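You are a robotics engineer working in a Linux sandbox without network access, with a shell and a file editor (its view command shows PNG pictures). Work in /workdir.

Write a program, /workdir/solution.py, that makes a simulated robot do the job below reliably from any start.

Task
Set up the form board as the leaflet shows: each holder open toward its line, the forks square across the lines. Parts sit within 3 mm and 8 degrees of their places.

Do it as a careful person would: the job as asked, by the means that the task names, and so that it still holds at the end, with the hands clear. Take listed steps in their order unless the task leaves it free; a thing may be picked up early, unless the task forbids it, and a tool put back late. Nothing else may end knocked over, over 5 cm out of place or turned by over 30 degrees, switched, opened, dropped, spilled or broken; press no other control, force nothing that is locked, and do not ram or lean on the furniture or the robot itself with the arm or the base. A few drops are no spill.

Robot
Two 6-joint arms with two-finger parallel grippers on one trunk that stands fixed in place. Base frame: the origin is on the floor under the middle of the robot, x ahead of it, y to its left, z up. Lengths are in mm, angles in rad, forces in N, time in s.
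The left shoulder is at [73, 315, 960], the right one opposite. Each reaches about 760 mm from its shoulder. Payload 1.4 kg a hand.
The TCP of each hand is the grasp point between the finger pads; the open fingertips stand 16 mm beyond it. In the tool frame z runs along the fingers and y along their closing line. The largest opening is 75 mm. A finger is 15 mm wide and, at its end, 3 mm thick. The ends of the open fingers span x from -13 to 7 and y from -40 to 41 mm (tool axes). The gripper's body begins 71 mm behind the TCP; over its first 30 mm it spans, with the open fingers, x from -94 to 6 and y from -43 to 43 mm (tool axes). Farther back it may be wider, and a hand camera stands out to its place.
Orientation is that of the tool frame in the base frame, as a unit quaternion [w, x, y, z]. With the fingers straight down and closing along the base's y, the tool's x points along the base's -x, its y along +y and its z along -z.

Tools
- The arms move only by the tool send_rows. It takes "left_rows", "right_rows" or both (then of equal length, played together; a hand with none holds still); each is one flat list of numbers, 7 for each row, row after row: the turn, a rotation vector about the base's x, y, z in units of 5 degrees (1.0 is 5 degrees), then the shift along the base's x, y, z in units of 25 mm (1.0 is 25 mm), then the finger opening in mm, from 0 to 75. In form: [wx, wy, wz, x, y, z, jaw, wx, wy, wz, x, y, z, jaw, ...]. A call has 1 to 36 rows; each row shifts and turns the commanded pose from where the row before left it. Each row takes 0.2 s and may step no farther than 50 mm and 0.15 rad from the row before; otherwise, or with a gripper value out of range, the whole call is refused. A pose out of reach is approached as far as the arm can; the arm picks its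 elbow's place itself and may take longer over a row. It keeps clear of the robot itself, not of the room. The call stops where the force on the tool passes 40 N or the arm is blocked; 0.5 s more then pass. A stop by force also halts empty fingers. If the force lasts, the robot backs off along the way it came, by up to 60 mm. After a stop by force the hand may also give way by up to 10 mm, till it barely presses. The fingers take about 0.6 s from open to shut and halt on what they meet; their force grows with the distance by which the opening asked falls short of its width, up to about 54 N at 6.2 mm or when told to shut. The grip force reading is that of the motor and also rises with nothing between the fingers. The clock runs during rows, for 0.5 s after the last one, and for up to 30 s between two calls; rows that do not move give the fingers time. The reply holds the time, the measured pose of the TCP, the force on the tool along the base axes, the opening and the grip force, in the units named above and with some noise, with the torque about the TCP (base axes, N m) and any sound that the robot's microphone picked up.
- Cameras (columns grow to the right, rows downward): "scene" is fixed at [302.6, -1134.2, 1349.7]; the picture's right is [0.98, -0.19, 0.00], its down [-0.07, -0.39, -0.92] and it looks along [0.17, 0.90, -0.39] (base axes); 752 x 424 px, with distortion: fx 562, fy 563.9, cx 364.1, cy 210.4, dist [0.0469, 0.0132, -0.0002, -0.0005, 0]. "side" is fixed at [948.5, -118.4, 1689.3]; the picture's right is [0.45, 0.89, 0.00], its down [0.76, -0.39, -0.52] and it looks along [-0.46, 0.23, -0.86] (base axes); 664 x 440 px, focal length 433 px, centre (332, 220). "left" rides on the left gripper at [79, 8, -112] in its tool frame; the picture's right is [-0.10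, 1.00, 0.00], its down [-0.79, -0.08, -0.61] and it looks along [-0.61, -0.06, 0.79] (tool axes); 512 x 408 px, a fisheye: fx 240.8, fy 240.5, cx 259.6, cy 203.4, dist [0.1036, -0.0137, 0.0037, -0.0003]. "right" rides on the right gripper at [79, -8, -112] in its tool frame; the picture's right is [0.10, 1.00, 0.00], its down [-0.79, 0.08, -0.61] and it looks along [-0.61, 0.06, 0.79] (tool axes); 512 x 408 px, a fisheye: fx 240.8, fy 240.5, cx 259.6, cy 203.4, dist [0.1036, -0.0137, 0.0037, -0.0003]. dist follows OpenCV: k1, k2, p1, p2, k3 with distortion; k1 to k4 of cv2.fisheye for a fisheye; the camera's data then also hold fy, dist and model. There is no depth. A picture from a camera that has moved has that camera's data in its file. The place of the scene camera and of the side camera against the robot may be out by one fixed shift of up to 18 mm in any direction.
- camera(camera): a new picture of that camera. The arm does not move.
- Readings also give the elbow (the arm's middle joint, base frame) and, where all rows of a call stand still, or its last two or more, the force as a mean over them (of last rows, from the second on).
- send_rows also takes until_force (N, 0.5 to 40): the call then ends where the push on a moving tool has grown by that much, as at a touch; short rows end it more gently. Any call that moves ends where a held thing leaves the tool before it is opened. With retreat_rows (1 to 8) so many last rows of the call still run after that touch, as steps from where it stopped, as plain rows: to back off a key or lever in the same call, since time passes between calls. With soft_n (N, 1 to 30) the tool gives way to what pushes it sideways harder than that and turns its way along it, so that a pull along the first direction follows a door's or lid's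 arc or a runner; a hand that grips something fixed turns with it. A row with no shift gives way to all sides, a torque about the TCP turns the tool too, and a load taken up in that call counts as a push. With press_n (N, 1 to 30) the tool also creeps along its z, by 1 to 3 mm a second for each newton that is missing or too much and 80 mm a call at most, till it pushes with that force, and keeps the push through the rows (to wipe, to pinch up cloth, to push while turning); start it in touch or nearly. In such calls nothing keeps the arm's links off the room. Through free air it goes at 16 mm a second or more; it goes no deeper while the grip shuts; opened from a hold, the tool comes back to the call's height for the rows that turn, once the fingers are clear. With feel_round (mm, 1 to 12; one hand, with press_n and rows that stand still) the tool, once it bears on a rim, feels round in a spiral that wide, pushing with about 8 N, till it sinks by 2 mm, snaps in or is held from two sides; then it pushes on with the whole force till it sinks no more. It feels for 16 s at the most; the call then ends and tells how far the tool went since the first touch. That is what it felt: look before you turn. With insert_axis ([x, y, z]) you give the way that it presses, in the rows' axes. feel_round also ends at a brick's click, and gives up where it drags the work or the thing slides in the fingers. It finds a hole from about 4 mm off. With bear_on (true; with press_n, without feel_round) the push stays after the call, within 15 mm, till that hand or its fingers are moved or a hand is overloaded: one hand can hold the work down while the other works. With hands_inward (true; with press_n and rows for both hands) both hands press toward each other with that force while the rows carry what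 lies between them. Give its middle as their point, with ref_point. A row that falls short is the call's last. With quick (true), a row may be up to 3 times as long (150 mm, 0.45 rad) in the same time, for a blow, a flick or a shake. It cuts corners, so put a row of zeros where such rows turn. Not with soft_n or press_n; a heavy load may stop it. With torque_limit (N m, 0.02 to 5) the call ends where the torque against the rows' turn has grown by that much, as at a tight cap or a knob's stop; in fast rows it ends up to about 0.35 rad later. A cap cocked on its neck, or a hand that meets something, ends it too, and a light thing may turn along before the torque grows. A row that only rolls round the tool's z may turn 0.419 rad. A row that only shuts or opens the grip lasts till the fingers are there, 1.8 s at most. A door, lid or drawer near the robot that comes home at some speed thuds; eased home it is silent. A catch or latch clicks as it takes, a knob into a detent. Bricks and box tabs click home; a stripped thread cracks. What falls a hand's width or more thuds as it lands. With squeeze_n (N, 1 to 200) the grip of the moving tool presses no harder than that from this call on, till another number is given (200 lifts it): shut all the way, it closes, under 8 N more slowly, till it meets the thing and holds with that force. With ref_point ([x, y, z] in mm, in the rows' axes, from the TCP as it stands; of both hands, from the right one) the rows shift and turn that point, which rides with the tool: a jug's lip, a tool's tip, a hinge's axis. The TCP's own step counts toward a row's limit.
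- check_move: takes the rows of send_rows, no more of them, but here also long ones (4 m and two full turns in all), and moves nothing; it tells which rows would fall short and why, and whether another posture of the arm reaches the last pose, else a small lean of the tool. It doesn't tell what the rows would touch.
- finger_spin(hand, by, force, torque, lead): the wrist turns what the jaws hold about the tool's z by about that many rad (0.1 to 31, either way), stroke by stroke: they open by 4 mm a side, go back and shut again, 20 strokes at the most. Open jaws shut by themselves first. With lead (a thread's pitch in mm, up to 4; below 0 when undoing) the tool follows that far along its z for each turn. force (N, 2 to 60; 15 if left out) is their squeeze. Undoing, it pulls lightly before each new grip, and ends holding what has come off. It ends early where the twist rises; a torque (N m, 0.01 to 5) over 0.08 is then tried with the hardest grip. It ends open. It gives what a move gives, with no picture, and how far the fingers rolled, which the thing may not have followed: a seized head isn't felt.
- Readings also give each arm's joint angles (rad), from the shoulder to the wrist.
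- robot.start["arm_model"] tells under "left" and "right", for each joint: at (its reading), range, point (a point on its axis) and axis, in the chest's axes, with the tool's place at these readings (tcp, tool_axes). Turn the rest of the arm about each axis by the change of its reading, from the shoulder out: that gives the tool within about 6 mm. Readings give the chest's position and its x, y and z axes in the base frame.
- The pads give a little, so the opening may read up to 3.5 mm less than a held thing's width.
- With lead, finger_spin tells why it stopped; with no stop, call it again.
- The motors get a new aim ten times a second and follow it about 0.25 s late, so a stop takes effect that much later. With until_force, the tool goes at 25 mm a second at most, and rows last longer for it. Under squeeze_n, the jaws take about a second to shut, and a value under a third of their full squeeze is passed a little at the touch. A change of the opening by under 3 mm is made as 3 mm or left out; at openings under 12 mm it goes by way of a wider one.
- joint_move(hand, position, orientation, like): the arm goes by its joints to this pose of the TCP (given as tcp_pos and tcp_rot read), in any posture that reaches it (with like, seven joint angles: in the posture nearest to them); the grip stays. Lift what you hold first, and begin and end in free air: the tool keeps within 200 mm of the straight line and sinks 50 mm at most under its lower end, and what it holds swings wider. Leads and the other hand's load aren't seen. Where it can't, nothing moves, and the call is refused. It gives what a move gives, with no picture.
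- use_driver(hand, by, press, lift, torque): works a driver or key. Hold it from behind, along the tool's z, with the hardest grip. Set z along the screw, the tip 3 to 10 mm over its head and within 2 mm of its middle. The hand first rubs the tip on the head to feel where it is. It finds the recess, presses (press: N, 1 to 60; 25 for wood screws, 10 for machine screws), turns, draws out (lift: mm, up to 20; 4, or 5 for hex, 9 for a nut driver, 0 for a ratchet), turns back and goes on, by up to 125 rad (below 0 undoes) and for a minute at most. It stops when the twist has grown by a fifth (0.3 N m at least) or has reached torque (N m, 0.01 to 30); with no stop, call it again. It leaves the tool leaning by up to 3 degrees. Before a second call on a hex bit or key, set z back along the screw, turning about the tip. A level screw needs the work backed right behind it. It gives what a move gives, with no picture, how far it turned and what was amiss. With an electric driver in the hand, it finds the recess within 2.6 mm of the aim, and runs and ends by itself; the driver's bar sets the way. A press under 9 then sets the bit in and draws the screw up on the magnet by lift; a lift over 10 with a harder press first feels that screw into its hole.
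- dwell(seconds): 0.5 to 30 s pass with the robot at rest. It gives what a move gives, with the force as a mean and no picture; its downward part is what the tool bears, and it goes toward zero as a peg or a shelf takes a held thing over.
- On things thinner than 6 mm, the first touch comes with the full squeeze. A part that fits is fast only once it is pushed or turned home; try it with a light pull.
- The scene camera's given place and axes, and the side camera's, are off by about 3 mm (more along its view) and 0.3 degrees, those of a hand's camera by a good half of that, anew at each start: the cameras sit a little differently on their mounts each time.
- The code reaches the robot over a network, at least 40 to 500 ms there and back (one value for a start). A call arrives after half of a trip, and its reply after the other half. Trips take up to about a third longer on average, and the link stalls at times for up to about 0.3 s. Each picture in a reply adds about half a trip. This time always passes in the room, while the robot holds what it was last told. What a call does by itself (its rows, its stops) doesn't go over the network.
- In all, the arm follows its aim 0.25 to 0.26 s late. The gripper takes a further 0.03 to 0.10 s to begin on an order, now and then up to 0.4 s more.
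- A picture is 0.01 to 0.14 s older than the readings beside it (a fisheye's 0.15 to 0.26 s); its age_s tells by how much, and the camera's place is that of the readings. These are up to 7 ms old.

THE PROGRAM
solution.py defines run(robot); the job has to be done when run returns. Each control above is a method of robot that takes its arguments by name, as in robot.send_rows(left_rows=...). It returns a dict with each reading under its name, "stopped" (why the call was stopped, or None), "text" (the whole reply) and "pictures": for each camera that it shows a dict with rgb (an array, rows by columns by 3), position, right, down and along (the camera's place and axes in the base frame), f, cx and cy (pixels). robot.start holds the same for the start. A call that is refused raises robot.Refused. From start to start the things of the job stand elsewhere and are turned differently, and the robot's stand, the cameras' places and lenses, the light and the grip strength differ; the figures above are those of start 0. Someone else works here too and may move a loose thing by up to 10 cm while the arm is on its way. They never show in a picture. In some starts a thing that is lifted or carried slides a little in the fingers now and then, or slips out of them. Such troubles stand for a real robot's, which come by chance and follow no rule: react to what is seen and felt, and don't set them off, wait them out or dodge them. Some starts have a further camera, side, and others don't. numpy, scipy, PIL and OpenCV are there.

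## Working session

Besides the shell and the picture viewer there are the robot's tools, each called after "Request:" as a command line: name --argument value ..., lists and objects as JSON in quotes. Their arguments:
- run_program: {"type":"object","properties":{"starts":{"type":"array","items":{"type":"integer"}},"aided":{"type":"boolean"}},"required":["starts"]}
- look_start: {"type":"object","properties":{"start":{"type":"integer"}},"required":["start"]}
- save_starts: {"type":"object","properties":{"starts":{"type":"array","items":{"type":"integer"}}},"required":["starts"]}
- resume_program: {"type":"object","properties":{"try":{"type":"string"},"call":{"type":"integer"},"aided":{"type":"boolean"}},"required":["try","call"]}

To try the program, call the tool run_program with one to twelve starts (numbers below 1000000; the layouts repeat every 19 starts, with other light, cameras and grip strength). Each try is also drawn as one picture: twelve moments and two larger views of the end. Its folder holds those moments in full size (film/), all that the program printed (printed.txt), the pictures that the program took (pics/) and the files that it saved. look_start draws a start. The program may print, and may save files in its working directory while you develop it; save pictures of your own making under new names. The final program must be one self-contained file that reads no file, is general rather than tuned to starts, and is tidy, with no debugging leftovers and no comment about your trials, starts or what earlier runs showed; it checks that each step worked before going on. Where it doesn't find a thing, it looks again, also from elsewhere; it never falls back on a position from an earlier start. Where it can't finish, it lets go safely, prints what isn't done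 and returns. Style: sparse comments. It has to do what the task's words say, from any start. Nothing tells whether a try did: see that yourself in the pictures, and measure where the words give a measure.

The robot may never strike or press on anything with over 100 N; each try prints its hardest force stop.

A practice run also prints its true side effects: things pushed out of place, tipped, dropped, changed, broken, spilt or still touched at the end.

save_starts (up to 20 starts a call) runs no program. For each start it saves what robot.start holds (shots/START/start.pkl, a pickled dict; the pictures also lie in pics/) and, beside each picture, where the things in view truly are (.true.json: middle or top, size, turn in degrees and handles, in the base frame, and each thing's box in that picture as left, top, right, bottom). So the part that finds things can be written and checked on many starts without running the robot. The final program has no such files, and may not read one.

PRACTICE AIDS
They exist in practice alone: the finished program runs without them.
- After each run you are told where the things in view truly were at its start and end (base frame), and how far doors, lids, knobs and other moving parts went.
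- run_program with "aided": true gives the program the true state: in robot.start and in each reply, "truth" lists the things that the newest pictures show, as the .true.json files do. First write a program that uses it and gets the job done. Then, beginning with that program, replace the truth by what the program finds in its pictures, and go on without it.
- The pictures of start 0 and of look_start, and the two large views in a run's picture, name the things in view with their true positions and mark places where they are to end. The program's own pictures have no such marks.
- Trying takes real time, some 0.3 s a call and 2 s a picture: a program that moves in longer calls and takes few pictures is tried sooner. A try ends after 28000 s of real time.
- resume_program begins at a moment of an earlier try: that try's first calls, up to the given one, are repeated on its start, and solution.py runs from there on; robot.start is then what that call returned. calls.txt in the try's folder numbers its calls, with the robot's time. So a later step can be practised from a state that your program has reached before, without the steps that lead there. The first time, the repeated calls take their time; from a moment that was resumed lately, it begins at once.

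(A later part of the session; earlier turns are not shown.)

Request:
run_program --starts '[316,317,318,319,320,321]'

```text
start 316: the program ran to its end; ended at 1055 s after 521 calls; force stops 0; side effects: none; picture: runs/041_start316/film.png
truly, at the start (base frame, mm): clip nest middle [537.0, 412.0, 762.0], turned 71.0 degrees; clip nest middle [495.0, 220.0, 762.0], turned -46.0 degrees; guide post middle [360.0, 390.0, 749.0], turned -97.0 degrees; guide post middle [436.0, 429.0, 776.0], turned 26.0 degrees; guide post middle [191.0, 199.0, 776.0], turned -176.0 degrees; guide post middle [360.0, 441.0, 777.0], turned 117.0 degrees; routing fork middle [385.0, 312.0, 783.0], turned -90.0 degrees; routing fork middle [385.0, 258.0, 783.0], turned -90.0 degrees; routing fork middle [435.0, 312.0, 783.0], turned -90.0 degrees; routing fork middle [435.0, 258.0, 783.0], turned -90.0 degrees; routing fork middle [485.0, 312.0, 783.0], turned -90.0 degrees; connector holder middle [475.0, -308.0, 758.0], turned -180.0 degrees; connector holder middle [560.0, -402.0, 762.0], turned -31.0 degrees; connector holder middle [367.0, -474.0, 762.0], turned 3.0 degrees; connector holder middle [237.0, -458.0, 762.0], turned 29.0 degrees
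truly, at the end (base frame, mm): clip nest middle [360.0, -28.0, 768.0], turned -31.0 degrees; clip nest middle [270.0, -198.0, 768.0], turned -37.0 degrees; guide post middle [305.0, -111.0, 782.0], turned -135.0 degrees; guide post middle [333.0, -62.0, 782.0], turned 91.0 degrees; guide post middle [389.0, -158.0, 782.0], turned 139.0 degrees; guide post middle [385.0, 44.0, 782.0], turned 54.0 degrees; routing fork middle [360.0, 90.0, 783.0], turned -91.0 degrees; routing fork middle [360.0, -125.0, 783.0], turned -90.0 degrees; routing fork middle [395.0, -205.0, 783.0], turned 135.0 degrees; routing fork middle [270.0, -155.0, 783.0], turned 90.0 degrees; routing fork middle [426.0, 20.0, 783.0], turned 180.0 degrees; connector holder middle [360.0, 150.0, 768.0], turned 90.0 degrees; connector holder middle [478.0, 20.0, 768.0], turned 0.0 degrees; connector holder middle [270.0, -252.0, 768.0], turned -90.0 degrees; connector holder middle [440.0, -250.0, 768.0], turned -45.0 degrees

start 317: the program ran to its end; ended at 1389 s after 657 calls; force stops 0; side effects: none; picture: runs/041_start317/film.png
truly, at the start (base frame, mm): clip nest middle [332.0, 143.0, 762.0], turned -92.0 degrees; clip nest middle [593.0, 162.0, 753.0], turned -2.0 degrees; guide post middle [341.0, 184.0, 776.0], turned -64.0 degrees; guide post middle [489.0, 409.0, 776.0], turned -12.0 degrees; guide post middle [500.0, 337.0, 749.0], turned 15.0 degrees; guide post middle [586.0, 348.0, 776.0], turned 82.0 degrees; routing fork middle [535.0, 262.0, 783.0], turned -90.0 degrees; routing fork middle [535.0, 208.0, 783.0], turned -90.0 degrees; routing fork middle [585.0, 262.0, 783.0], turned -90.0 degrees; routing fork middle [585.0, 208.0, 783.0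], turned -90.0 degrees; routing fork middle [635.0, 262.0, 783.0], turned -90.0 degrees; connector holder middle [331.0, -200.0, 762.0], turned -132.0 degrees; connector holder middle [411.0, -358.0, 758.0], turned 178.0 degrees; connector holder middle [543.0, -545.0, 762.0], turned 33.0 degrees; connector holder middle [457.0, -564.0, 762.0], turned -174.0 degrees
truly, at the end (base frame, mm): clip nest middle [510.0, -78.0, 768.0], turned -167.0 degrees; clip nest middle [420.0, -248.0, 768.0], turned -108.0 degrees; guide post middle [539.0, -208.0, 782.0], turned -119.0 degrees; guide post middle [535.0, -6.0, 782.0], turned 154.0 degrees; guide post middle [455.0, -161.0, 782.0], turned -90.0 degrees; guide post middle [483.0, -112.0, 782.0], turned 146.0 degrees; routing fork middle [576.0, -30.0, 783.0], turned 0.0 degrees; routing fork middle [510.0, -175.0, 783.0], turned -91.0 degrees; routing fork middle [545.0, -255.0, 783.0], turned -45.0 degrees; routing fork middle [510.0, 40.0, 783.0], turned -90.0 degrees; routing fork middle [420.0, -205.0, 783.0], turned 90.0 degrees; connector holder middle [510.0, 100.0, 768.0], turned 90.0 degrees; connector holder middle [628.0, -30.0, 768.0], turned 0.0 degrees; connector holder middle [420.0, -302.0, 768.0], turned -90.0 degrees; connector holder middle [590.0, -300.0, 768.0], turned -45.0 degrees

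start 318: the program ran to its end; ended at 1021 s after 591 calls; force stops 0; side effects: none; picture: runs/041_start318/film.png
truly, at the start (base frame, mm): clip nest middle [531.0, 312.0, 753.0], turned 20.0 degrees; clip nest middle [469.0, 312.0, 753.0], turned 90.0 degrees; guide post middle [720.0, 443.0, 776.0], turned -142.0 degrees; guide post middle [341.0, 175.0, 776.0], turned -32.0 degrees; guide post middle [410.0, 310.0, 767.0], turned -93.0 degrees; guide post middle [532.0, 551.0, 776.0], turned -22.0 degrees; routing fork middle [535.0, 412.0, 783.0], turned -90.0 degrees; routing fork middle [535.0, 358.0, 783.0], turned -90.0 degrees; routing fork middle [585.0, 412.0, 783.0], turned -90.0 degrees; routing fork middle [585.0, 358.0, 783.0], turned -90.0 degrees; routing fork middle [635.0, 412.0, 783.0], turned -90.0 degrees; connector holder middle [572.0, -218.0, 767.0], turned -121.0 degrees; connector holder middle [453.0, -414.0, 762.0], turned 144.0 degrees; connector holder middle [737.0, -281.0, 762.0], turned 135.0 degrees; connector holder middle [474.0, -346.0, 762.0], turned -90.0 degrees
truly, at the end (base frame, mm): clip nest middle [420.0, -98.0, 768.0], turned -46.0 degrees; clip nest middle [510.0, 72.0, 768.0], turned 45.0 degrees; guide post middle [455.0, -11.0, 782.0], turned -115.0 degrees; guide post middle [539.0, -58.0, 782.0], turned -65.0 degrees; guide post middle [483.0, 38.0, 782.0], turned 30.0 degrees; guide post middle [535.0, 144.0, 782.0], turned -71.0 degrees; routing fork middle [576.0, 120.0, 783.0], turned -180.0 degrees; routing fork middle [545.0, -105.0, 783.0], turned -45.0 degrees; routing fork middle [510.0, -25.0, 783.0], turned -90.0 degrees; routing fork middle [510.0, 190.0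, 783.0], turned -90.0 degrees; routing fork middle [420.0, -55.0, 783.0], turned -90.0 degrees; connector holder middle [510.0, 250.0, 768.0], turned 90.0 degrees; connector holder middle [628.0, 120.0, 768.0], turned 0.0 degrees; connector holder middle [420.0, -152.0, 768.0], turned -90.0 degrees; connector holder middle [590.0, -150.0, 768.0], turned -45.0 degrees

start 319: the program ran to its end; ended at 1210 s after 612 calls; force stops 0; side effects: none; picture: runs/041_start319/film.png
truly, at the start (base frame, mm): clip nest middle [294.0, 299.0, 762.0], turned 109.0 degrees; clip nest middle [561.0, 313.0, 762.0], turned -52.0 degrees; guide post middle [500.0, 304.0, 776.0], turned -170.0 degrees; guide post middle [627.0, -140.0, 777.0], turned -111.0 degrees; guide post middle [678.0, 39.0, 776.0], turned -110.0 degrees; guide post middle [403.0, 291.0, 776.0], turned 34.0 degrees; routing fork middle [485.0, 212.0, 783.0], turned -90.0 degrees; routing fork middle [485.0, 158.0, 783.0], turned -90.0 degrees; routing fork middle [535.0, 212.0, 783.0], turned -90.0 degrees; routing fork middle [535.0, 158.0, 783.0], turned -90.0 degrees; routing fork middle [585.0, 212.0, 783.0], turned -90.0 degrees; connector holder middle [356.0, -409.0, 758.0], turned 179.0 degrees; connector holder middle [282.0, -389.0, 758.0], turned -17.0 degrees; connector holder middle [562.0, -537.0, 762.0], turned 59.0 degrees; connector holder middle [288.0, -230.0, 765.0], turned -170.0 degrees
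truly, at the end (base frame, mm): clip nest middle [460.0, -128.0, 768.0], turned 104.0 degrees; clip nest middle [370.0, -298.0, 768.0], turned -21.0 degrees; guide post middle [433.0, -162.0, 782.0], turned 57.0 degrees; guide post middle [489.0, -258.0, 782.0], turned -149.0 degrees; guide post middle [405.0, -211.0, 782.0], turned -131.0 degrees; guide post middle [485.0, -56.0, 782.0], turned 0.0 degrees; routing fork middle [370.0, -255.0, 783.0], turned -89.0 degrees; routing fork middle [495.0, -305.0, 783.0], turned -45.0 degrees; routing fork middle [460.0, -225.0, 783.0], turned -90.0 degrees; routing fork middle [526.0, -80.0, 783.0], turned 0.0 degrees; routing fork middle [460.0, -10.0, 783.0], turned -90.0 degrees; connector holder middle [460.0, 50.0, 768.0], turned 90.0 degrees; connector holder middle [578.0, -80.0, 768.0], turned 0.0 degrees; connector holder middle [370.0, -352.0, 768.0], turned -90.0 degrees; connector holder middle [540.0, -350.0, 768.0], turned -45.0 degrees

start 320: the program ran to its end; ended at 1031 s after 510 calls; force stops 0; side effects: none; picture: runs/041_start320/film.png
truly, at the start (base frame, mm): clip nest middle [285.0, 362.0, 753.0], turned -169.0 degrees; clip nest middle [223.0, 139.0, 762.0], turned 120.0 degrees; guide post middle [419.0, 533.0, 749.0], turned 92.0 degrees; guide post middle [694.0, 467.0, 776.0], turned -158.0 degrees; guide post middle [246.0, 522.0, 777.0], turned 121.0 degrees; guide post middle [229.0, 199.0, 776.0], turned -119.0 degrees; routing fork middle [435.0, 462.0, 783.0], turned -90.0 degrees; routing fork middle [435.0, 408.0, 783.0], turned -90.0 degrees; routing fork middle [485.0, 462.0, 783.0], turned -90.0 degrees; routing fork middle [485.0, 408.0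, 783.0], turned -90.0 degrees; routing fork middle [535.0, 462.0, 783.0], turned -90.0 degrees; connector holder middle [270.0, -328.0, 762.0], turned -74.0 degrees; connector holder middle [609.0, -115.0, 758.0], turned 80.0 degrees; connector holder middle [507.0, -317.0, 758.0], turned 154.0 degrees; connector holder middle [420.0, -312.0, 762.0], turned -177.0 degrees
truly, at the end (base frame, mm): clip nest middle [320.0, -48.0, 768.0], turned -5.0 degrees; clip nest middle [410.0, 122.0, 768.0], turned -154.0 degrees; guide post middle [355.0, 39.0, 782.0], turned -166.0 degrees; guide post middle [383.0, 88.0, 782.0], turned -173.0 degrees; guide post middle [439.0, -8.0, 782.0], turned 57.0 degrees; guide post middle [435.0, 194.0, 782.0], turned -121.0 degrees; routing fork middle [410.0, 240.0, 783.0], turned -90.0 degrees; routing fork middle [320.0, -5.0, 783.0], turned -90.0 degrees; routing fork middle [445.0, -55.0, 783.0], turned 135.0 degrees; routing fork middle [476.0, 170.0, 783.0], turned 180.0 degrees; routing fork middle [410.0, 25.0, 783.0], turned -90.0 degrees; connector holder middle [410.0, 300.0, 768.0], turned 90.0 degrees; connector holder middle [528.0, 170.0, 768.0], turned 0.0 degrees; connector holder middle [320.0, -102.0, 768.0], turned -91.0 degrees; connector holder middle [490.0, -100.0, 768.0], turned -45.0 degrees

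start 321: the program ran to its end; ended at 911 s after 511 calls; force stops 0; side effects: none; picture: runs/041_start321/film.png
truly, at the start (base frame, mm): clip nest middle [300.0, 214.0, 762.0], turned -25.0 degrees; clip nest middle [461.0, 350.0, 762.0], turned -112.0 degrees; guide post middle [288.0, 271.0, 776.0], turned -7.0 degrees; guide post middle [718.0, 340.0, 776.0], turned 168.0 degrees; guide post middle [583.0, 203.0, 761.0], turned 1.0 degrees; guide post middle [280.0, 154.0, 776.0], turned -144.0 degrees; routing fork middle [485.0, 312.0, 783.0], turned -90.0 degrees; routing fork middle [485.0, 258.0, 783.0], turned -90.0 degrees; routing fork middle [535.0, 312.0, 783.0], turned -90.0 degrees; routing fork middle [535.0, 258.0, 783.0], turned -90.0 degrees; routing fork middle [585.0, 312.0, 783.0], turned -90.0 degrees; connector holder middle [288.0, -364.0, 762.0], turned -157.0 degrees; connector holder middle [637.0, -396.0, 762.0], turned -31.0 degrees; connector holder middle [517.0, -310.0, 761.0], turned 0.0 degrees; connector holder middle [358.0, -480.0, 762.0], turned -52.0 degrees
truly, at the end (base frame, mm): clip nest middle [370.0, -198.0, 768.0], turned -26.0 degrees; clip nest middle [460.0, -28.0, 768.0], turned 10.0 degrees; guide post middle [485.0, 44.0, 782.0], turned 90.0 degrees; guide post middle [433.0, -62.0, 782.0], turned -161.0 degrees; guide post middle [405.0, -111.0, 782.0], turned 91.0 degrees; guide post middle [489.0, -158.0, 782.0], turned 11.0 degrees; routing fork middle [460.0, 90.0, 783.0], turned -90.0 degrees; routing fork middle [495.0, -205.0, 783.0], turned -46.0 degrees; routing fork middle [460.0, -125.0, 783.0], turned -90.0 degrees; routing fork middle [526.0, 21.0, 783.0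], turned 0.0 degrees; routing fork middle [370.0, -155.0, 783.0], turned -90.0 degrees; connector holder middle [460.0, 150.0, 768.0], turned 90.0 degrees; connector holder middle [578.0, 20.0, 768.0], turned 0.0 degrees; connector holder middle [370.0, -252.0, 768.0], turned -90.0 degrees; connector holder middle [540.0, -250.0, 768.0], turned -45.0 degrees
```

```bash
cd /workdir && for d in runs/041_*; do echo "## $d"; cat $d/printed.txt | head; done; ls runs/041_start316 | head
```

```text
## runs/041_start316
## runs/041_start317
## runs/041_start318
## runs/041_start319
## runs/041_start320
## runs/041_start321
calls.txt
film
film.png
pics
printed.txt
solution.py
```

Request:
run_program --starts '[322,323,324,325,326,327]'

```text
start 322: the program ran to its end; ended at 1092 s after 657 calls; force stops 0; side effects: none; picture: runs/042_start322/film.png
truly, at the start (base frame, mm): clip nest middle [667.0, 238.0, 762.0], turned -165.0 degrees; clip nest middle [330.0, 273.0, 762.0], turned -93.0 degrees; guide post middle [580.0, 115.0, 757.0], turned 59.0 degrees; guide post middle [326.0, 317.0, 777.0], turned 122.0 degrees; guide post middle [555.0, 311.0, 777.0], turned -105.0 degrees; guide post middle [438.0, 302.0, 776.0], turned -78.0 degrees; routing fork middle [485.0, 212.0, 783.0], turned -90.0 degrees; routing fork middle [485.0, 158.0, 783.0], turned -90.0 degrees; routing fork middle [535.0, 212.0, 783.0], turned -90.0 degrees; routing fork middle [535.0, 158.0, 783.0], turned -90.0 degrees; routing fork middle [585.0, 212.0, 783.0], turned -90.0 degrees; connector holder middle [322.0, -525.0, 758.0], turned -27.0 degrees; connector holder middle [263.0, -260.0, 758.0], turned 107.0 degrees; connector holder middle [467.0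, -568.0, 762.0], turned 99.0 degrees; connector holder middle [724.0, -405.0, 762.0], turned -63.0 degrees
truly, at the end (base frame, mm): clip nest middle [370.0, -298.0, 768.0], turned -147.0 degrees; clip nest middle [460.0, -128.0, 768.0], turned 126.0 degrees; guide post middle [405.0, -211.0, 782.0], turned -59.0 degrees; guide post middle [489.0, -258.0, 782.0], turned 139.0 degrees; guide post middle [485.0, -56.0, 782.0], turned -136.0 degrees; guide post middle [433.0, -162.0, 782.0], turned -84.0 degrees; routing fork middle [460.0, -225.0, 783.0], turned -90.0 degrees; routing fork middle [526.0, -80.0, 783.0], turned 0.0 degrees; routing fork middle [460.0, -10.0, 783.0], turned -91.0 degrees; routing fork middle [495.0, -305.0, 783.0], turned -45.0 degrees; routing fork middle [370.0, -255.0, 783.0], turned 90.0 degrees; connector holder middle [460.0, 50.0, 768.0], turned 90.0 degrees; connector holder middle [578.0, -80.0, 768.0], turned 0.0 degrees; connector holder middle [370.0, -352.0, 768.0], turned -90.0 degrees; connector holder middle [540.0, -350.0, 768.0], turned -45.0 degrees

start 323: the program ran to its end; ended at 928 s after 532 calls; force stops 0; side effects: none; picture: runs/042_start323/film.png
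truly, at the start (base frame, mm): clip nest middle [317.0, 233.0, 762.0], turned 98.0 degrees; clip nest middle [558.0, 355.0, 762.0], turned 20.0 degrees; guide post middle [362.0, 567.0, 776.0], turned 36.0 degrees; guide post middle [328.0, 132.0, 776.0], turned -19.0 degrees; guide post middle [677.0, 539.0, 776.0], turned 107.0 degrees; guide post middle [332.0, 428.0, 776.0], turned 52.0 degrees; routing fork middle [535.0, 462.0, 783.0], turned -90.0 degrees; routing fork middle [535.0, 408.0, 783.0], turned -90.0 degrees; routing fork middle [585.0, 462.0, 783.0], turned -90.0 degrees; routing fork middle [585.0, 408.0, 783.0], turned -90.0 degrees; routing fork middle [635.0, 462.0, 783.0], turned -90.0 degrees; connector holder middle [488.0, -338.0, 762.0], turned -26.0 degrees; connector holder middle [583.0, -333.0, 762.0], turned 29.0 degrees; connector holder middle [662.0, -292.0, 762.0], turned 150.0 degrees; connector holder middle [316.0, -229.0, 758.0], turned -95.0 degrees
truly, at the end (base frame, mm): clip nest middle [510.0, 122.0, 768.0], turned -45.0 degrees; clip nest middle [420.0, -48.0, 768.0], turned -85.0 degrees; guide post middle [535.0, 194.0, 782.0], turned -12.0 degrees; guide post middle [539.0, -8.0, 782.0], turned 88.0 degrees; guide post middle [455.0, 39.0, 782.0], turned 101.0 degrees; guide post middle [483.0, 88.0, 782.0], turned -149.0 degrees; routing fork middle [510.0, 240.0, 783.0], turned -90.0 degrees; routing fork middle [576.0, 170.0, 783.0], turned -180.0 degrees; routing fork middle [510.0, 25.0, 783.0], turned -90.0 degrees; routing fork middle [545.0, -55.0, 783.0], turned -46.0 degrees; routing fork middle [420.0, -5.0, 783.0], turned -90.0 degrees; connector holder middle [510.0, 300.0, 768.0], turned 90.0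 degrees; connector holder middle [628.0, 170.0, 768.0], turned 0.0 degrees; connector holder middle [420.0, -102.0, 768.0], turned -90.0 degrees; connector holder middle [590.0, -100.0, 768.0], turned -45.0 degrees

start 324: the program ran to its end; ended at 898 s after 483 calls; force stops 0; side effects: none; picture: runs/042_start324/film.png
truly, at the start (base frame, mm): clip nest middle [386.0, 362.0, 762.0], turned -42.0 degrees; clip nest middle [467.0, 330.0, 762.0], turned -110.0 degrees; guide post middle [233.0, 186.0, 776.0], turned 87.0 degrees; guide post middle [707.0, 108.0, 776.0], turned -157.0 degrees; guide post middle [617.0, 113.0, 776.0], turned -49.0 degrees; guide post middle [614.0, 166.0, 776.0], turned 83.0 degrees; routing fork middle [435.0, 262.0, 783.0], turned -90.0 degrees; routing fork middle [435.0, 208.0, 783.0], turned -90.0 degrees; routing fork middle [485.0, 262.0, 783.0], turned -90.0 degrees; routing fork middle [485.0, 208.0, 783.0], turned -90.0 degrees; routing fork middle [535.0, 262.0, 783.0], turned -90.0 degrees; connector holder middle [257.0, -539.0, 762.0], turned -3.0 degrees; connector holder middle [244.0, -375.0, 762.0], turned 107.0 degrees; connector holder middle [583.0, -302.0, 763.0], turned 126.0 degrees; connector holder middle [340.0, -489.0, 758.0], turned 107.0 degrees
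truly, at the end (base frame, mm): clip nest middle [410.0, -78.0, 768.0], turned -97.0 degrees; clip nest middle [320.0, -248.0, 768.0], turned -95.0 degrees; guide post middle [439.0, -208.0, 782.0], turned 46.0 degrees; guide post middle [355.0, -161.0, 782.0], turned -136.0 degrees; guide post middle [435.0, -6.0, 782.0], turned 152.0 degrees; guide post middle [383.0, -112.0, 782.0], turned 57.0 degrees; routing fork middle [410.0, -175.0, 783.0], turned -90.0 degrees; routing fork middle [320.0, -205.0, 783.0], turned 90.0 degrees; routing fork middle [410.0, 40.0, 783.0], turned -90.0 degrees; routing fork middle [445.0, -255.0, 783.0], turned -45.0 degrees; routing fork middle [476.0, -30.0, 783.0], turned -179.0 degrees; connector holder middle [410.0, 100.0, 768.0], turned 90.0 degrees; connector holder middle [528.0, -30.0, 768.0], turned 0.0 degrees; connector holder middle [320.0, -302.0, 768.0], turned -90.0 degrees; connector holder middle [490.0, -300.0, 768.0], turned -45.0 degrees

start 325: the program ran to its end; ended at 1148 s after 627 calls; force stops 0; side effects: none; picture: runs/042_start325/film.png
truly, at the start (base frame, mm): clip nest middle [353.0, 472.0, 762.0], turned 175.0 degrees; clip nest middle [556.0, 443.0, 762.0], turned 14.0 degrees; guide post middle [506.0, 273.0, 760.0], turned -172.0 degrees; guide post middle [476.0, 443.0, 777.0], turned -26.0 degrees; guide post middle [600.0, 273.0, 760.0], turned -90.0 degrees; guide post middle [280.0, 149.0, 776.0], turned 86.0 degrees; routing fork middle [485.0, 362.0, 783.0], turned -90.0 degrees; routing fork middle [485.0, 308.0, 783.0], turned -90.0 degrees; routing fork middle [535.0, 362.0, 783.0], turned -90.0 degrees; routing fork middle [535.0, 308.0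, 783.0], turned -96.0 degrees; routing fork middle [585.0, 362.0, 783.0], turned -90.0 degrees; connector holder middle [446.0, -455.0, 762.0], turned 104.0 degrees; connector holder middle [279.0, -246.0, 758.0], turned 58.0 degrees; connector holder middle [630.0, -314.0, 758.0], turned -96.0 degrees; connector holder middle [287.0, -360.0, 762.0], turned 123.0 degrees
truly, at the end (base frame, mm): clip nest middle [460.0, 22.0, 768.0], turned 28.0 degrees; clip nest middle [370.0, -148.0, 768.0], turned -30.0 degrees; guide post middle [433.0, -12.0, 782.0], turned 127.0 degrees; guide post middle [485.0, 94.0, 782.0], turned -60.0 degrees; guide post middle [405.0, -61.0, 782.0], turned 168.0 degrees; guide post middle [489.0, -108.0, 782.0], turned 48.0 degrees; routing fork middle [460.0, 140.0, 783.0], turned -90.0 degrees; routing fork middle [495.0, -155.0, 783.0], turned -46.0 degrees; routing fork middle [460.0, -75.0, 783.0], turned -91.0 degrees; routing fork middle [526.0, 70.0, 783.0], turned -180.0 degrees; routing fork middle [370.0, -105.0, 783.0], turned -91.0 degrees; connector holder middle [460.0, 200.0, 768.0], turned 90.0 degrees; connector holder middle [578.0, 70.0, 768.0], turned 0.0 degrees; connector holder middle [370.0, -202.0, 768.0], turned -90.0 degrees; connector holder middle [540.0, -200.0, 768.0], turned -45.0 degrees

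start 326: the program ran to its end; ended at 916 s after 525 calls; force stops 0; side effects: none; picture: runs/042_start326/film.png
truly, at the start (base frame, mm): clip nest middle [714.0, 158.0, 762.0], turned 51.0 degrees; clip nest middle [744.0, 338.0, 762.0], turned -105.0 degrees; guide post middle [279.0, 144.0, 776.0], turned 62.0 degrees; guide post middle [351.0, 450.0, 777.0], turned 137.0 degrees; guide post middle [670.0, 231.0, 776.0], turned -15.0 degrees; guide post middle [443.0, 223.0, 760.0], turned -23.0 degrees; routing fork middle [485.0, 312.0, 783.0], turned -90.0 degrees; routing fork middle [485.0, 258.0, 783.0], turned -90.0 degrees; routing fork middle [535.0, 312.0, 783.0], turned -90.0 degrees; routing fork middle [535.0, 258.0, 783.0], turned -90.0 degrees; routing fork middle [585.0, 312.0, 783.0], turned -90.0 degrees; connector holder middle [477.0, -307.0, 758.0], turned -1.0 degrees; connector holder middle [302.0, -312.0, 758.0], turned -172.0 degrees; connector holder middle [289.0, -447.0, 762.0], turned 60.0 degrees; connector holder middle [377.0, -491.0, 762.0], turned -26.0 degrees
truly, at the end (base frame, mm): clip nest middle [460.0, -28.0, 768.0], turned 63.0 degrees; clip nest middle [370.0, -198.0, 768.0], turned -104.0 degrees; guide post middle [489.0, -158.0, 782.0], turned -144.0 degrees; guide post middle [485.0, 44.0, 782.0], turned 152.0 degrees; guide post middle [433.0, -62.0, 782.0], turned -14.0 degrees; guide post middle [405.0, -111.0, 782.0], turned -99.0 degrees; routing fork middle [460.0, 90.0, 783.0], turned -90.0 degrees; routing fork middle [495.0, -205.0, 783.0], turned -46.0 degrees; routing fork middle [460.0, -125.0, 783.0], turned -90.0 degrees; routing fork middle [526.0, 21.0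, 783.0], turned -1.0 degrees; routing fork middle [370.0, -155.0, 783.0], turned -90.0 degrees; connector holder middle [460.0, 150.0, 768.0], turned 90.0 degrees; connector holder middle [578.0, 21.0, 768.0], turned 0.0 degrees; connector holder middle [370.0, -252.0, 768.0], turned -90.0 degrees; connector holder middle [540.0, -250.0, 768.0], turned -45.0 degrees

start 327: the program ran to its end; ended at 979 s after 521 calls; force stops 0; side effects: none; picture: runs/042_start327/film.png
truly, at the start (base frame, mm): clip nest middle [645.0, 463.0, 762.0], turned -30.0 degrees; clip nest middle [293.0, 172.0, 762.0], turned -163.0 degrees; guide post middle [281.0, 529.0, 776.0], turned -45.0 degrees; guide post middle [273.0, 124.0, 776.0], turned 159.0 degrees; guide post middle [655.0, 232.0, 776.0], turned -88.0 degrees; guide post middle [272.0, 262.0, 776.0], turned -171.0 degrees; routing fork middle [485.0, 412.0, 783.0], turned -90.0 degrees; routing fork middle [485.0, 358.0, 783.0], turned -90.0 degrees; routing fork middle [535.0, 412.0, 783.0], turned -90.0 degrees; routing fork middle [535.0, 358.0, 783.0], turned -90.0 degrees; routing fork middle [585.0, 412.0, 783.0], turned -90.0 degrees; connector holder middle [319.0, -388.0, 762.0], turned -123.0 degrees; connector holder middle [447.0, -333.0, 764.0], turned 79.0 degrees; connector holder middle [691.0, -327.0, 762.0], turned 5.0 degrees; connector holder middle [525.0, -208.0, 758.0], turned 175.0 degrees
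truly, at the end (base frame, mm): clip nest middle [370.0, -98.0, 768.0], turned -118.0 degrees; clip nest middle [460.0, 72.0, 768.0], turned -119.0 degrees; guide post middle [433.0, 38.0, 782.0], turned 25.0 degrees; guide post middle [489.0, -58.0, 782.0], turned -25.0 degrees; guide post middle [405.0, -11.0, 782.0], turned -64.0 degrees; guide post middle [485.0, 144.0, 782.0], turned 176.0 degrees; routing fork middle [460.0, 190.0, 783.0], turned -90.0 degrees; routing fork middle [495.0, -105.0, 783.0], turned -44.0 degrees; routing fork middle [370.0, -55.0, 783.0], turned -90.0 degrees; routing fork middle [526.0, 120.0, 783.0], turned -180.0 degrees; routing fork middle [460.0, -25.0, 783.0], turned -89.0 degrees; connector holder middle [460.0, 250.0, 768.0], turned 90.0 degrees; connector holder middle [578.0, 120.0, 768.0], turned 0.0 degrees; connector holder middle [370.0, -152.0, 768.0], turned -90.0 degrees; connector holder middle [540.0, -150.0, 768.0], turned -45.0 degrees
```

```bash
cd /workdir && for d in runs/042_*; do echo "## $d"; cat $d/printed.txt | head; done
```

```text
## runs/042_start322
## runs/042_start323
## runs/042_start324
## runs/042_start325
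## runs/042_start326
## runs/042_start327
```

View /workdir/runs/042_start327/film.png

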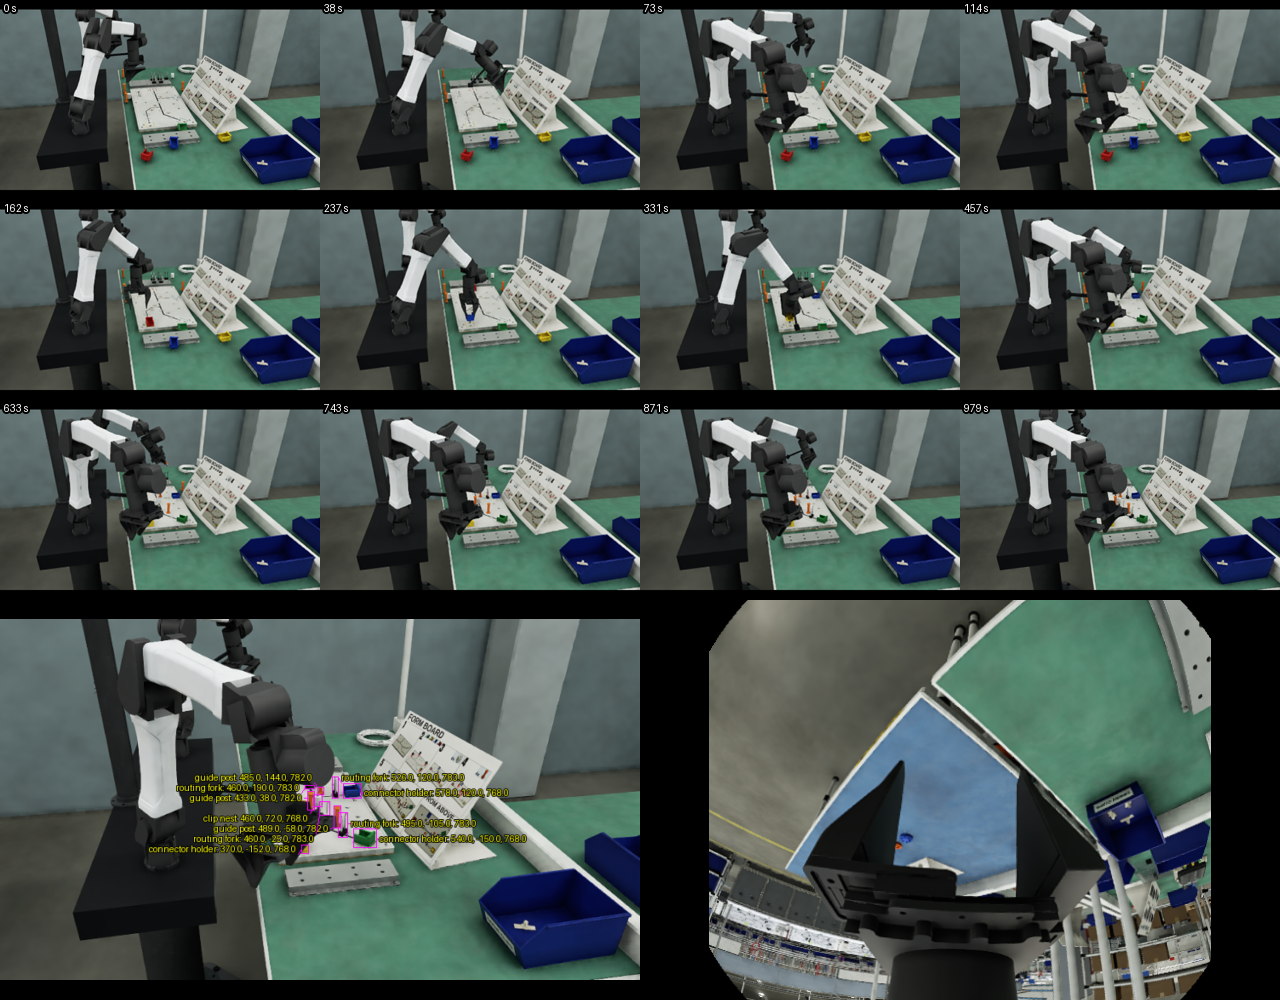

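Request:
run_program --starts '[328,329,330,331]'

```text
start 328: the program ran to its end; ended at 1038 s after 509 calls; force stops 0; side effects: none; picture: runs/043_start328/film.png
truly, at the start (base frame, mm): clip nest middle [446.0, 217.0, 762.0], turned 139.0 degrees; clip nest middle [277.0, 188.0, 762.0], turned 82.0 degrees; guide post middle [449.0, 404.0, 776.0], turned -116.0 degrees; guide post middle [278.0, 130.0, 776.0], turned 178.0 degrees; guide post middle [622.0, 153.0, 776.0], turned -33.0 degrees; guide post middle [523.0, 202.0, 776.0], turned 109.0 degrees; routing fork middle [485.0, 312.0, 783.0], turned -90.0 degrees; routing fork middle [485.0, 258.0, 783.0], turned -90.0 degrees; routing fork middle [535.0, 312.0, 783.0], turned -90.0 degrees; routing fork middle [535.0, 258.0, 783.0], turned -90.0 degrees; routing fork middle [585.0, 312.0, 783.0], turned -90.0 degrees; connector holder middle [577.0, -317.0, 767.0], turned -113.0 degrees; connector holder middle [281.0, -291.0, 762.0], turned -67.0 degrees; connector holder middle [500.0, -484.0, 762.0], turned 106.0 degrees; connector holder middle [399.0, -499.0, 762.0], turned 161.0 degrees
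truly, at the end (base frame, mm): clip nest middle [370.0, -198.0, 768.0], turned 12.0 degrees; clip nest middle [460.0, -28.0, 768.0], turned -96.0 degrees; guide post middle [485.0, 44.0, 782.0], turned -158.0 degrees; guide post middle [489.0, -158.0, 782.0], turned -35.0 degrees; guide post middle [405.0, -111.0, 782.0], turned -40.0 degrees; guide post middle [433.0, -62.0, 782.0], turned 53.0 degrees; routing fork middle [460.0, 90.0, 783.0], turned -90.0 degrees; routing fork middle [495.0, -205.0, 783.0], turned -46.0 degrees; routing fork middle [460.0, -125.0, 783.0], turned -89.0 degrees; routing fork middle [526.0, 20.0, 783.0], turned 0.0 degrees; routing fork middle [370.0, -155.0, 783.0], turned -90.0 degrees; connector holder middle [460.0, 150.0, 768.0], turned 90.0 degrees; connector holder middle [578.0, 20.0, 768.0], turned 0.0 degrees; connector holder middle [370.0, -252.0, 768.0], turned -90.0 degrees; connector holder middle [540.0, -250.0, 768.0], turned -45.0 degrees

start 329: the program ran to its end; ended at 914 s after 511 calls; force stops 0; side effects: none; picture: runs/043_start329/film.png
truly, at the start (base frame, mm): clip nest middle [483.0, 359.0, 762.0], turned 35.0 degrees; clip nest middle [315.0, 343.0, 762.0], turned 17.0 degrees; guide post middle [518.0, 155.0, 776.0], turned 127.0 degrees; guide post middle [627.0, 129.0, 776.0], turned 33.0 degrees; guide post middle [655.0, 229.0, 776.0], turned 3.0 degrees; guide post middle [398.0, 173.0, 760.0], turned 8.0 degrees; routing fork middle [485.0, 262.0, 783.0], turned -90.0 degrees; routing fork middle [485.0, 208.0, 783.0], turned -90.0 degrees; routing fork middle [535.0, 262.0, 783.0], turned -90.0 degrees; routing fork middle [535.0, 208.0, 783.0], turned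 -90.0 degrees; routing fork middle [585.0, 262.0, 783.0], turned -90.0 degrees; connector holder middle [635.0, -460.0, 762.0], turned 114.0 degrees; connector holder middle [470.0, -547.0, 762.0], turned -100.0 degrees; connector holder middle [555.0, -564.0, 762.0], turned 18.0 degrees; connector holder middle [567.0, -362.0, 768.0], turned 117.0 degrees
truly, at the end (base frame, mm): clip nest middle [370.0, -248.0, 768.0], turned 38.0 degrees; clip nest middle [460.0, -78.0, 768.0], turned -8.0 degrees; guide post middle [489.0, -208.0, 782.0], turned 151.0 degrees; guide post middle [485.0, -6.0, 782.0], turned 22.0 degrees; guide post middle [405.0, -161.0, 782.0], turned -75.0 degrees; guide post middle [433.0, -112.0, 782.0], turned -78.0 degrees; routing fork middle [460.0, 40.0, 783.0], turned -91.0 degrees; routing fork middle [495.0, -255.0, 783.0], turned 134.0 degrees; routing fork middle [460.0, -175.0, 783.0], turned 90.0 degrees; routing fork middle [526.0, -30.0, 783.0], turned 0.0 degrees; routing fork middle [370.0, -205.0, 783.0], turned -90.0 degrees; connector holder middle [460.0, 100.0, 768.0], turned 90.0 degrees; connector holder middle [578.0, -30.0, 768.0], turned 0.0 degrees; connector holder middle [370.0, -302.0, 768.0], turned -90.0 degrees; connector holder middle [540.0, -300.0, 768.0], turned -45.0 degrees

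start 330: the program ran to its end; ended at 1024 s after 580 calls; force stops 0; side effects: none; picture: runs/043_start330/film.png
truly, at the start (base frame, mm): clip nest middle [278.0, 274.0, 762.0], turned 99.0 degrees; clip nest middle [412.0, 159.0, 762.0], turned -125.0 degrees; guide post middle [549.0, 362.0, 777.0], turned -169.0 degrees; guide post middle [532.0, 304.0, 776.0], turned 106.0 degrees; guide post middle [296.0, 124.0, 776.0], turned -132.0 degrees; guide post middle [628.0, 119.0, 776.0], turned 146.0 degrees; routing fork middle [485.0, 262.0, 783.0], turned -90.0 degrees; routing fork middle [485.0, 208.0, 783.0], turned -90.0 degrees; routing fork middle [535.0, 262.0, 783.0], turned -90.0 degrees; routing fork middle [535.0, 208.0, 783.0], turned -90.0 degrees; routing fork middle [585.0, 262.0, 783.0], turned -90.0 degrees; connector holder middle [260.0, -359.0, 758.0], turned 127.0 degrees; connector holder middle [545.0, -527.0, 762.0], turned -60.0 degrees; connector holder middle [276.0, -234.0, 758.0], turned -30.0 degrees; connector holder middle [653.0, -316.0, 758.0], turned 105.0 degrees
truly, at the end (base frame, mm): clip nest middle [460.0, -78.0, 768.0], turned -11.0 degrees; clip nest middle [370.0, -248.0, 768.0], turned -98.0 degrees; guide post middle [485.0, -6.0, 782.0], turned -65.0 degrees; guide post middle [433.0, -112.0, 782.0], turned -158.0 degrees; guide post middle [489.0, -208.0, 782.0], turned 17.0 degrees; guide post middle [405.0, -161.0, 782.0], turned 111.0 degrees; routing fork middle [460.0, -175.0, 783.0], turned -90.0 degrees; routing fork middle [495.0, -255.0, 783.0], turned -46.0 degrees; routing fork middle [460.0, 40.0, 783.0], turned -90.0 degrees; routing fork middle [526.0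, -30.0, 783.0], turned -179.0 degrees; routing fork middle [370.0, -205.0, 783.0], turned -90.0 degrees; connector holder middle [460.0, 100.0, 768.0], turned 90.0 degrees; connector holder middle [578.0, -30.0, 768.0], turned 0.0 degrees; connector holder middle [370.0, -302.0, 768.0], turned -90.0 degrees; connector holder middle [540.0, -300.0, 768.0], turned -45.0 degrees

start 331: the program ran to its end; ended at 946 s after 542 calls; force stops 0; side effects: none; picture: runs/043_start331/film.png
truly, at the start (base frame, mm): clip nest middle [270.0, 357.0, 752.0], turned 60.0 degrees; clip nest middle [462.0, 210.0, 762.0], turned 157.0 degrees; guide post middle [546.0, 209.0, 776.0], turned 25.0 degrees; guide post middle [594.0, 343.0, 780.0], turned 175.0 degrees; guide post middle [336.0, 211.0, 777.0], turned -75.0 degrees; guide post middle [663.0, 186.0, 776.0], turned 157.0 degrees; routing fork middle [485.0, 312.0, 783.0], turned -90.0 degrees; routing fork middle [485.0, 258.0, 783.0], turned -90.0 degrees; routing fork middle [535.0, 312.0, 783.0], turned -90.0 degrees; routing fork middle [535.0, 258.0, 783.0], turned -90.0 degrees; routing fork middle [585.0, 312.0, 783.0], turned -90.0 degrees; connector holder middle [616.0, -437.0, 762.0], turned -3.0 degrees; connector holder middle [387.0, -309.0, 768.0], turned 35.0 degrees; connector holder middle [458.0, -459.0, 762.0], turned -178.0 degrees; connector holder middle [510.0, -310.0, 767.0], turned 78.0 degrees
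truly, at the end (base frame, mm): clip nest middle [370.0, -198.0, 768.0], turned -164.0 degrees; clip nest middle [460.0, -28.0, 768.0], turned -113.0 degrees; guide post middle [485.0, 44.0, 782.0], turned -149.0 degrees; guide post middle [433.0, -62.0, 782.0], turned -95.0 degrees; guide post middle [489.0, -158.0, 782.0], turned -144.0 degrees; guide post middle [405.0, -111.0, 782.0], turned 127.0 degrees; routing fork middle [460.0, 90.0, 783.0], turned -90.0 degrees; routing fork middle [495.0, -205.0, 783.0], turned -45.0 degrees; routing fork middle [460.0, -125.0, 783.0], turned -90.0 degrees; routing fork middle [526.0, 20.0, 783.0], turned 0.0 degrees; routing fork middle [370.0, -155.0, 783.0], turned -90.0 degrees; connector holder middle [460.0, 150.0, 768.0], turned 90.0 degrees; connector holder middle [578.0, 20.0, 768.0], turned 0.0 degrees; connector holder middle [370.0, -252.0, 768.0], turned -90.0 degrees; connector holder middle [540.0, -250.0, 768.0], turned -45.0 degrees
```

Request:
run_program --starts '[332,333,334]'

```text
start 332: the program ran to its end; ended at 1272 s after 590 calls; force stops 0; side effects: none; picture: runs/044_start332/film.png
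truly, at the start (base frame, mm): clip nest middle [570.0, 224.0, 762.0], turned 67.0 degrees; clip nest middle [246.0, 124.0, 762.0], turned -111.0 degrees; guide post middle [274.0, 327.0, 776.0], turned -34.0 degrees; guide post middle [336.0, 346.0, 776.0], turned -152.0 degrees; guide post middle [467.0, 369.0, 776.0], turned -86.0 degrees; guide post middle [578.0, -58.0, 776.0], turned -129.0 degrees; routing fork middle [435.0, 262.0, 783.0], turned -90.0 degrees; routing fork middle [435.0, 208.0, 783.0], turned -90.0 degrees; routing fork middle [485.0, 262.0, 783.0], turned -90.0 degrees; routing fork middle [485.0, 208.0, 783.0], turned -90.0 degrees; routing fork middle [535.0, 262.0, 783.0], turned -90.0 degrees; connector holder middle [609.0, -310.0, 758.0], turned -109.0 degrees; connector holder middle [701.0, -376.0, 762.0], turned -82.0 degrees; connector holder middle [251.0, -497.0, 762.0], turned 158.0 degrees; connector holder middle [361.0, -359.0, 758.0], turned -1.0 degrees
truly, at the end (base frame, mm): clip nest middle [320.0, -248.0, 768.0], turned -40.0 degrees; clip nest middle [410.0, -78.0, 768.0], turned -176.0 degrees; guide post middle [383.0, -112.0, 782.0], turned 167.0 degrees; guide post middle [435.0, -6.0, 782.0], turned -169.0 degrees; guide post middle [355.0, -161.0, 782.0], turned 29.0 degrees; guide post middle [439.0, -208.0, 782.0], turned -146.0 degrees; routing fork middle [410.0, 40.0, 783.0], turned -90.0 degrees; routing fork middle [410.0, -175.0, 783.0], turned -90.0 degrees; routing fork middle [445.0, -255.0, 783.0], turned -45.0 degrees; routing fork middle [320.0, -205.0, 783.0], turned -90.0 degrees; routing fork middle [476.0, -30.0, 783.0], turned 0.0 degrees; connector holder middle [410.0, 100.0,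 768.0], turned 90.0 degrees; connector holder middle [528.0, -29.0, 768.0], turned 0.0 degrees; connector holder middle [320.0, -302.0, 768.0], turned -90.0 degrees; connector holder middle [490.0, -300.0, 768.0], turned -45.0 degrees

start 333: the program ran to its end; ended at 917 s after 524 calls; force stops 0; side effects: none; picture: runs/044_start333/film.png
truly, at the start (base frame, mm): clip nest middle [282.0, 276.0, 762.0], turned 14.0 degrees; clip nest middle [511.0, 395.0, 762.0], turned 45.0 degrees; guide post middle [270.0, 156.0, 776.0], turned 149.0 degrees; guide post middle [679.0, 268.0, 776.0], turned 110.0 degrees; guide post middle [274.0, 105.0, 776.0], turned -171.0 degrees; guide post middle [634.0, 369.0, 776.0], turned -135.0 degrees; routing fork middle [485.0, 312.0, 783.0], turned -90.0 degrees; routing fork middle [485.0, 258.0, 783.0], turned -90.0 degrees; routing fork middle [535.0, 312.0, 783.0], turned -90.0 degrees; routing fork middle [535.0, 258.0, 783.0], turned -90.0 degrees; routing fork middle [585.0, 312.0, 783.0], turned -90.0 degrees; connector holder middle [596.0, -463.0, 762.0], turned 171.0 degrees; connector holder middle [400.0, -513.0, 762.0], turned -123.0 degrees; connector holder middle [278.0, -294.0, 758.0], turned -110.0 degrees; connector holder middle [311.0, -454.0, 758.0], turned -14.0 degrees; form board leaflet middle [738.0, -25.0, 873.0], turned -83.0 degrees
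truly, at the end (base frame, mm): clip nest middle [370.0, -198.0, 768.0], turned -2.0 degrees; clip nest middle [460.0, -28.0, 768.0], turned 149.0 degrees; guide post middle [485.0, 44.0, 782.0], turned 141.0 degrees; guide post middle [405.0, -111.0, 782.0], turned 78.0 degrees; guide post middle [489.0, -158.0, 782.0], turned 163.0 degrees; guide post middle [433.0, -62.0, 782.0], turned -55.0 degrees; routing fork middle [526.0, 20.0, 783.0], turned 0.0 degrees; routing fork middle [460.0, 90.0, 783.0], turned -90.0 degrees; routing fork middle [460.0, -125.0, 783.0], turned -90.0 degrees; routing fork middle [495.0, -205.0, 783.0], turned -46.0 degrees; routing fork middle [370.0, -155.0, 783.0], turned -90.0 degrees; connector holder middle [460.0, 150.0, 768.0], turned 90.0 degrees; connector holder middle [578.0, 20.0, 768.0], turned 1.0 degrees; connector holder middle [370.0, -252.0, 768.0], turned -90.0 degrees; connector holder middle [540.0, -250.0, 768.0], turned -45.0 degrees

start 334: the program ran to its end; ended at 1150 s after 675 calls; force stops 0; side effects: none; picture: runs/044_start334/film.png
truly, at the start (base frame, mm): clip nest middle [454.0, 416.0, 762.0], turned -32.0 degrees; clip nest middle [370.0, 150.0, 762.0], turned -167.0 degrees; guide post middle [531.0, 419.0, 776.0], turned 56.0 degrees; guide post middle [423.0, 364.0, 776.0], turned 169.0 degrees; guide post middle [510.0, 208.0, 776.0], turned -47.0 degrees; guide post middle [382.0, 251.0, 776.0], turned 98.0 degrees; routing fork middle [585.0, 312.0, 783.0], turned -90.0 degrees; routing fork middle [585.0, 258.0, 783.0], turned -90.0 degrees; routing fork middle [635.0, 312.0, 783.0], turned -90.0 degrees; routing fork middle [635.0, 258.0, 783.0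], turned -90.0 degrees; routing fork middle [685.0, 312.0, 783.0], turned -90.0 degrees; connector holder middle [380.0, -306.0, 762.0], turned 53.0 degrees; connector holder middle [510.0, -317.0, 763.0], turned -23.0 degrees; connector holder middle [761.0, -110.0, 758.0], turned -97.0 degrees; connector holder middle [377.0, -222.0, 758.0], turned -36.0 degrees
truly, at the end (base frame, mm): clip nest middle [470.0, -198.0, 768.0], turned -41.0 degrees; clip nest middle [560.0, -28.0, 768.0], turned -169.0 degrees; guide post middle [533.0, -62.0, 782.0], turned 0.0 degrees; guide post middle [585.0, 44.0, 782.0], turned 71.0 degrees; guide post middle [505.0, -111.0, 782.0], turned -100.0 degrees; guide post middle [589.0, -158.0, 782.0], turned 19.0 degrees; routing fork middle [595.0, -205.0, 783.0], turned -46.0 degrees; routing fork middle [626.0, 20.0, 783.0], turned 0.0 degrees; routing fork middle [560.0, -125.0, 783.0], turned -90.0 degrees; routing fork middle [560.0, 90.0, 783.0], turned -90.0 degrees; routing fork middle [470.0, -155.0, 783.0], turned -90.0 degrees; connector holder middle [560.0, 150.0, 768.0], turned 90.0 degrees; connector holder middle [678.0, 20.0, 768.0], turned -1.0 degrees; connector holder middle [470.0, -252.0, 768.0], turned -90.0 degrees; connector holder middle [640.0, -250.0, 768.0], turned -45.0 degrees
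```

View /workdir/runs/044_start333/film.png

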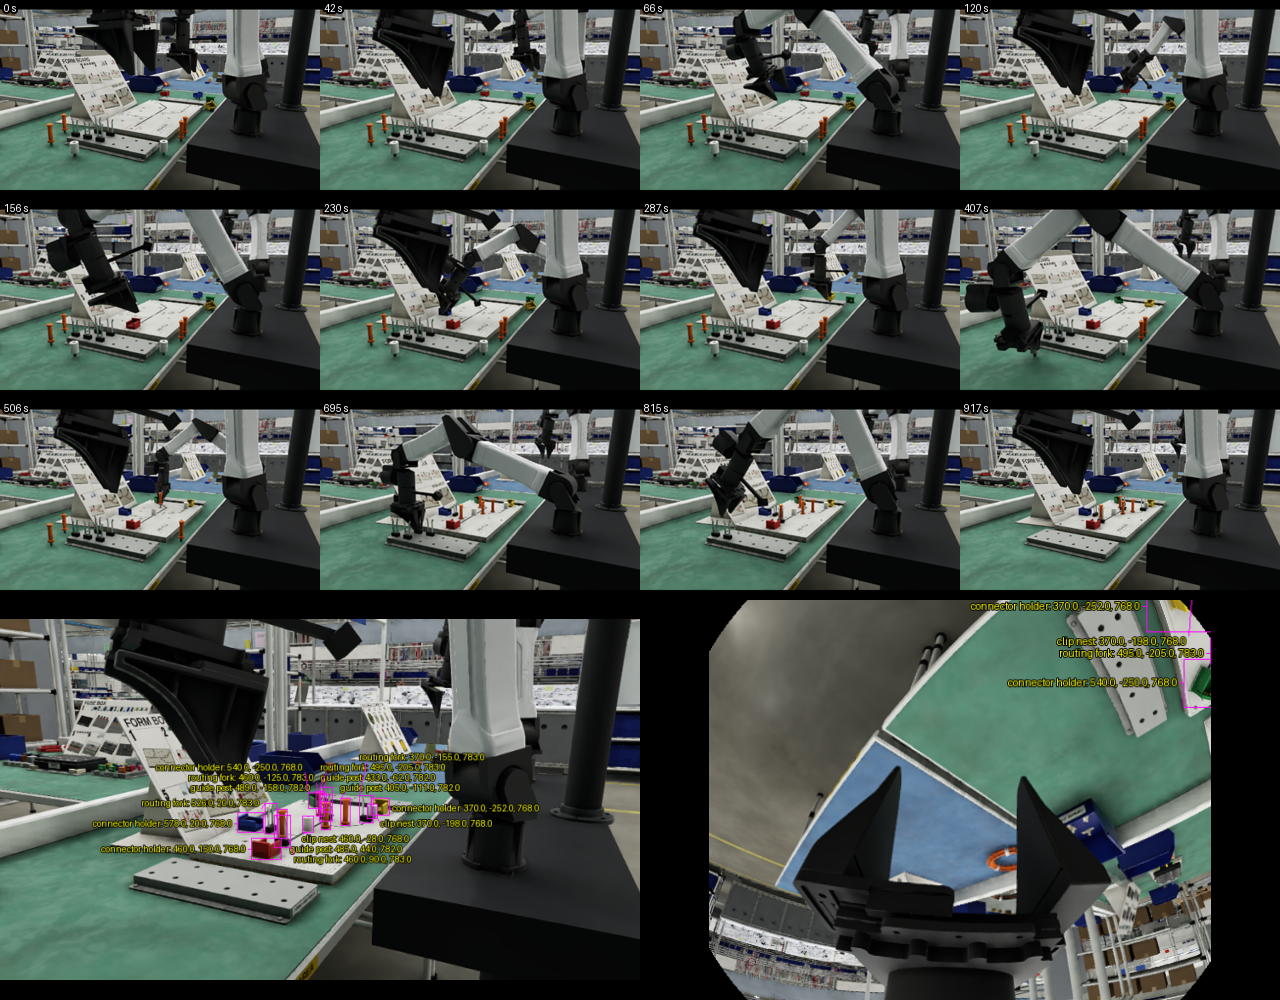

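```bash
cd /workdir && for d in runs/043_* runs/044_*; do echo "## $d $(wc -c < $d/printed.txt)"; done; ls runs/044_start333/film; grep -l leaflet shots/*/pics/*.true.json 2>/dev/null | head -20; echo; grep -ihE "thud|sound|left the tool|slip|stopped" runs/04[1-4]_*/calls.txt | cut -c1-200 | sort | uniq -c | sort -rn | head; head -5 runs/044_start333/calls.txt | cut -c1-250
```

```text
## runs/043_start328 0
## runs/043_start329 0
## runs/043_start330 0
## runs/043_start331 0
## runs/044_start332 0
## runs/044_start333 0
## runs/044_start334 0
00_0s.png
01_42s.png
02_66s.png
03_120s.png
04_156s.png
05_230s.png
06_287s.png
07_407s.png
08_506s.png
09_695s.png
10_815s.png
11_917s.png
shots/10/pics/000_left.true.json
shots/10/pics/000_right.true.json
shots/10/pics/000_scene.true.json
shots/10/pics/000_side.true.json

1 1.4 s check_move
2 5.0 s send_rows
3 5.1 s check_move
4 8.3 s send_rows
5 8.4 s camera
```

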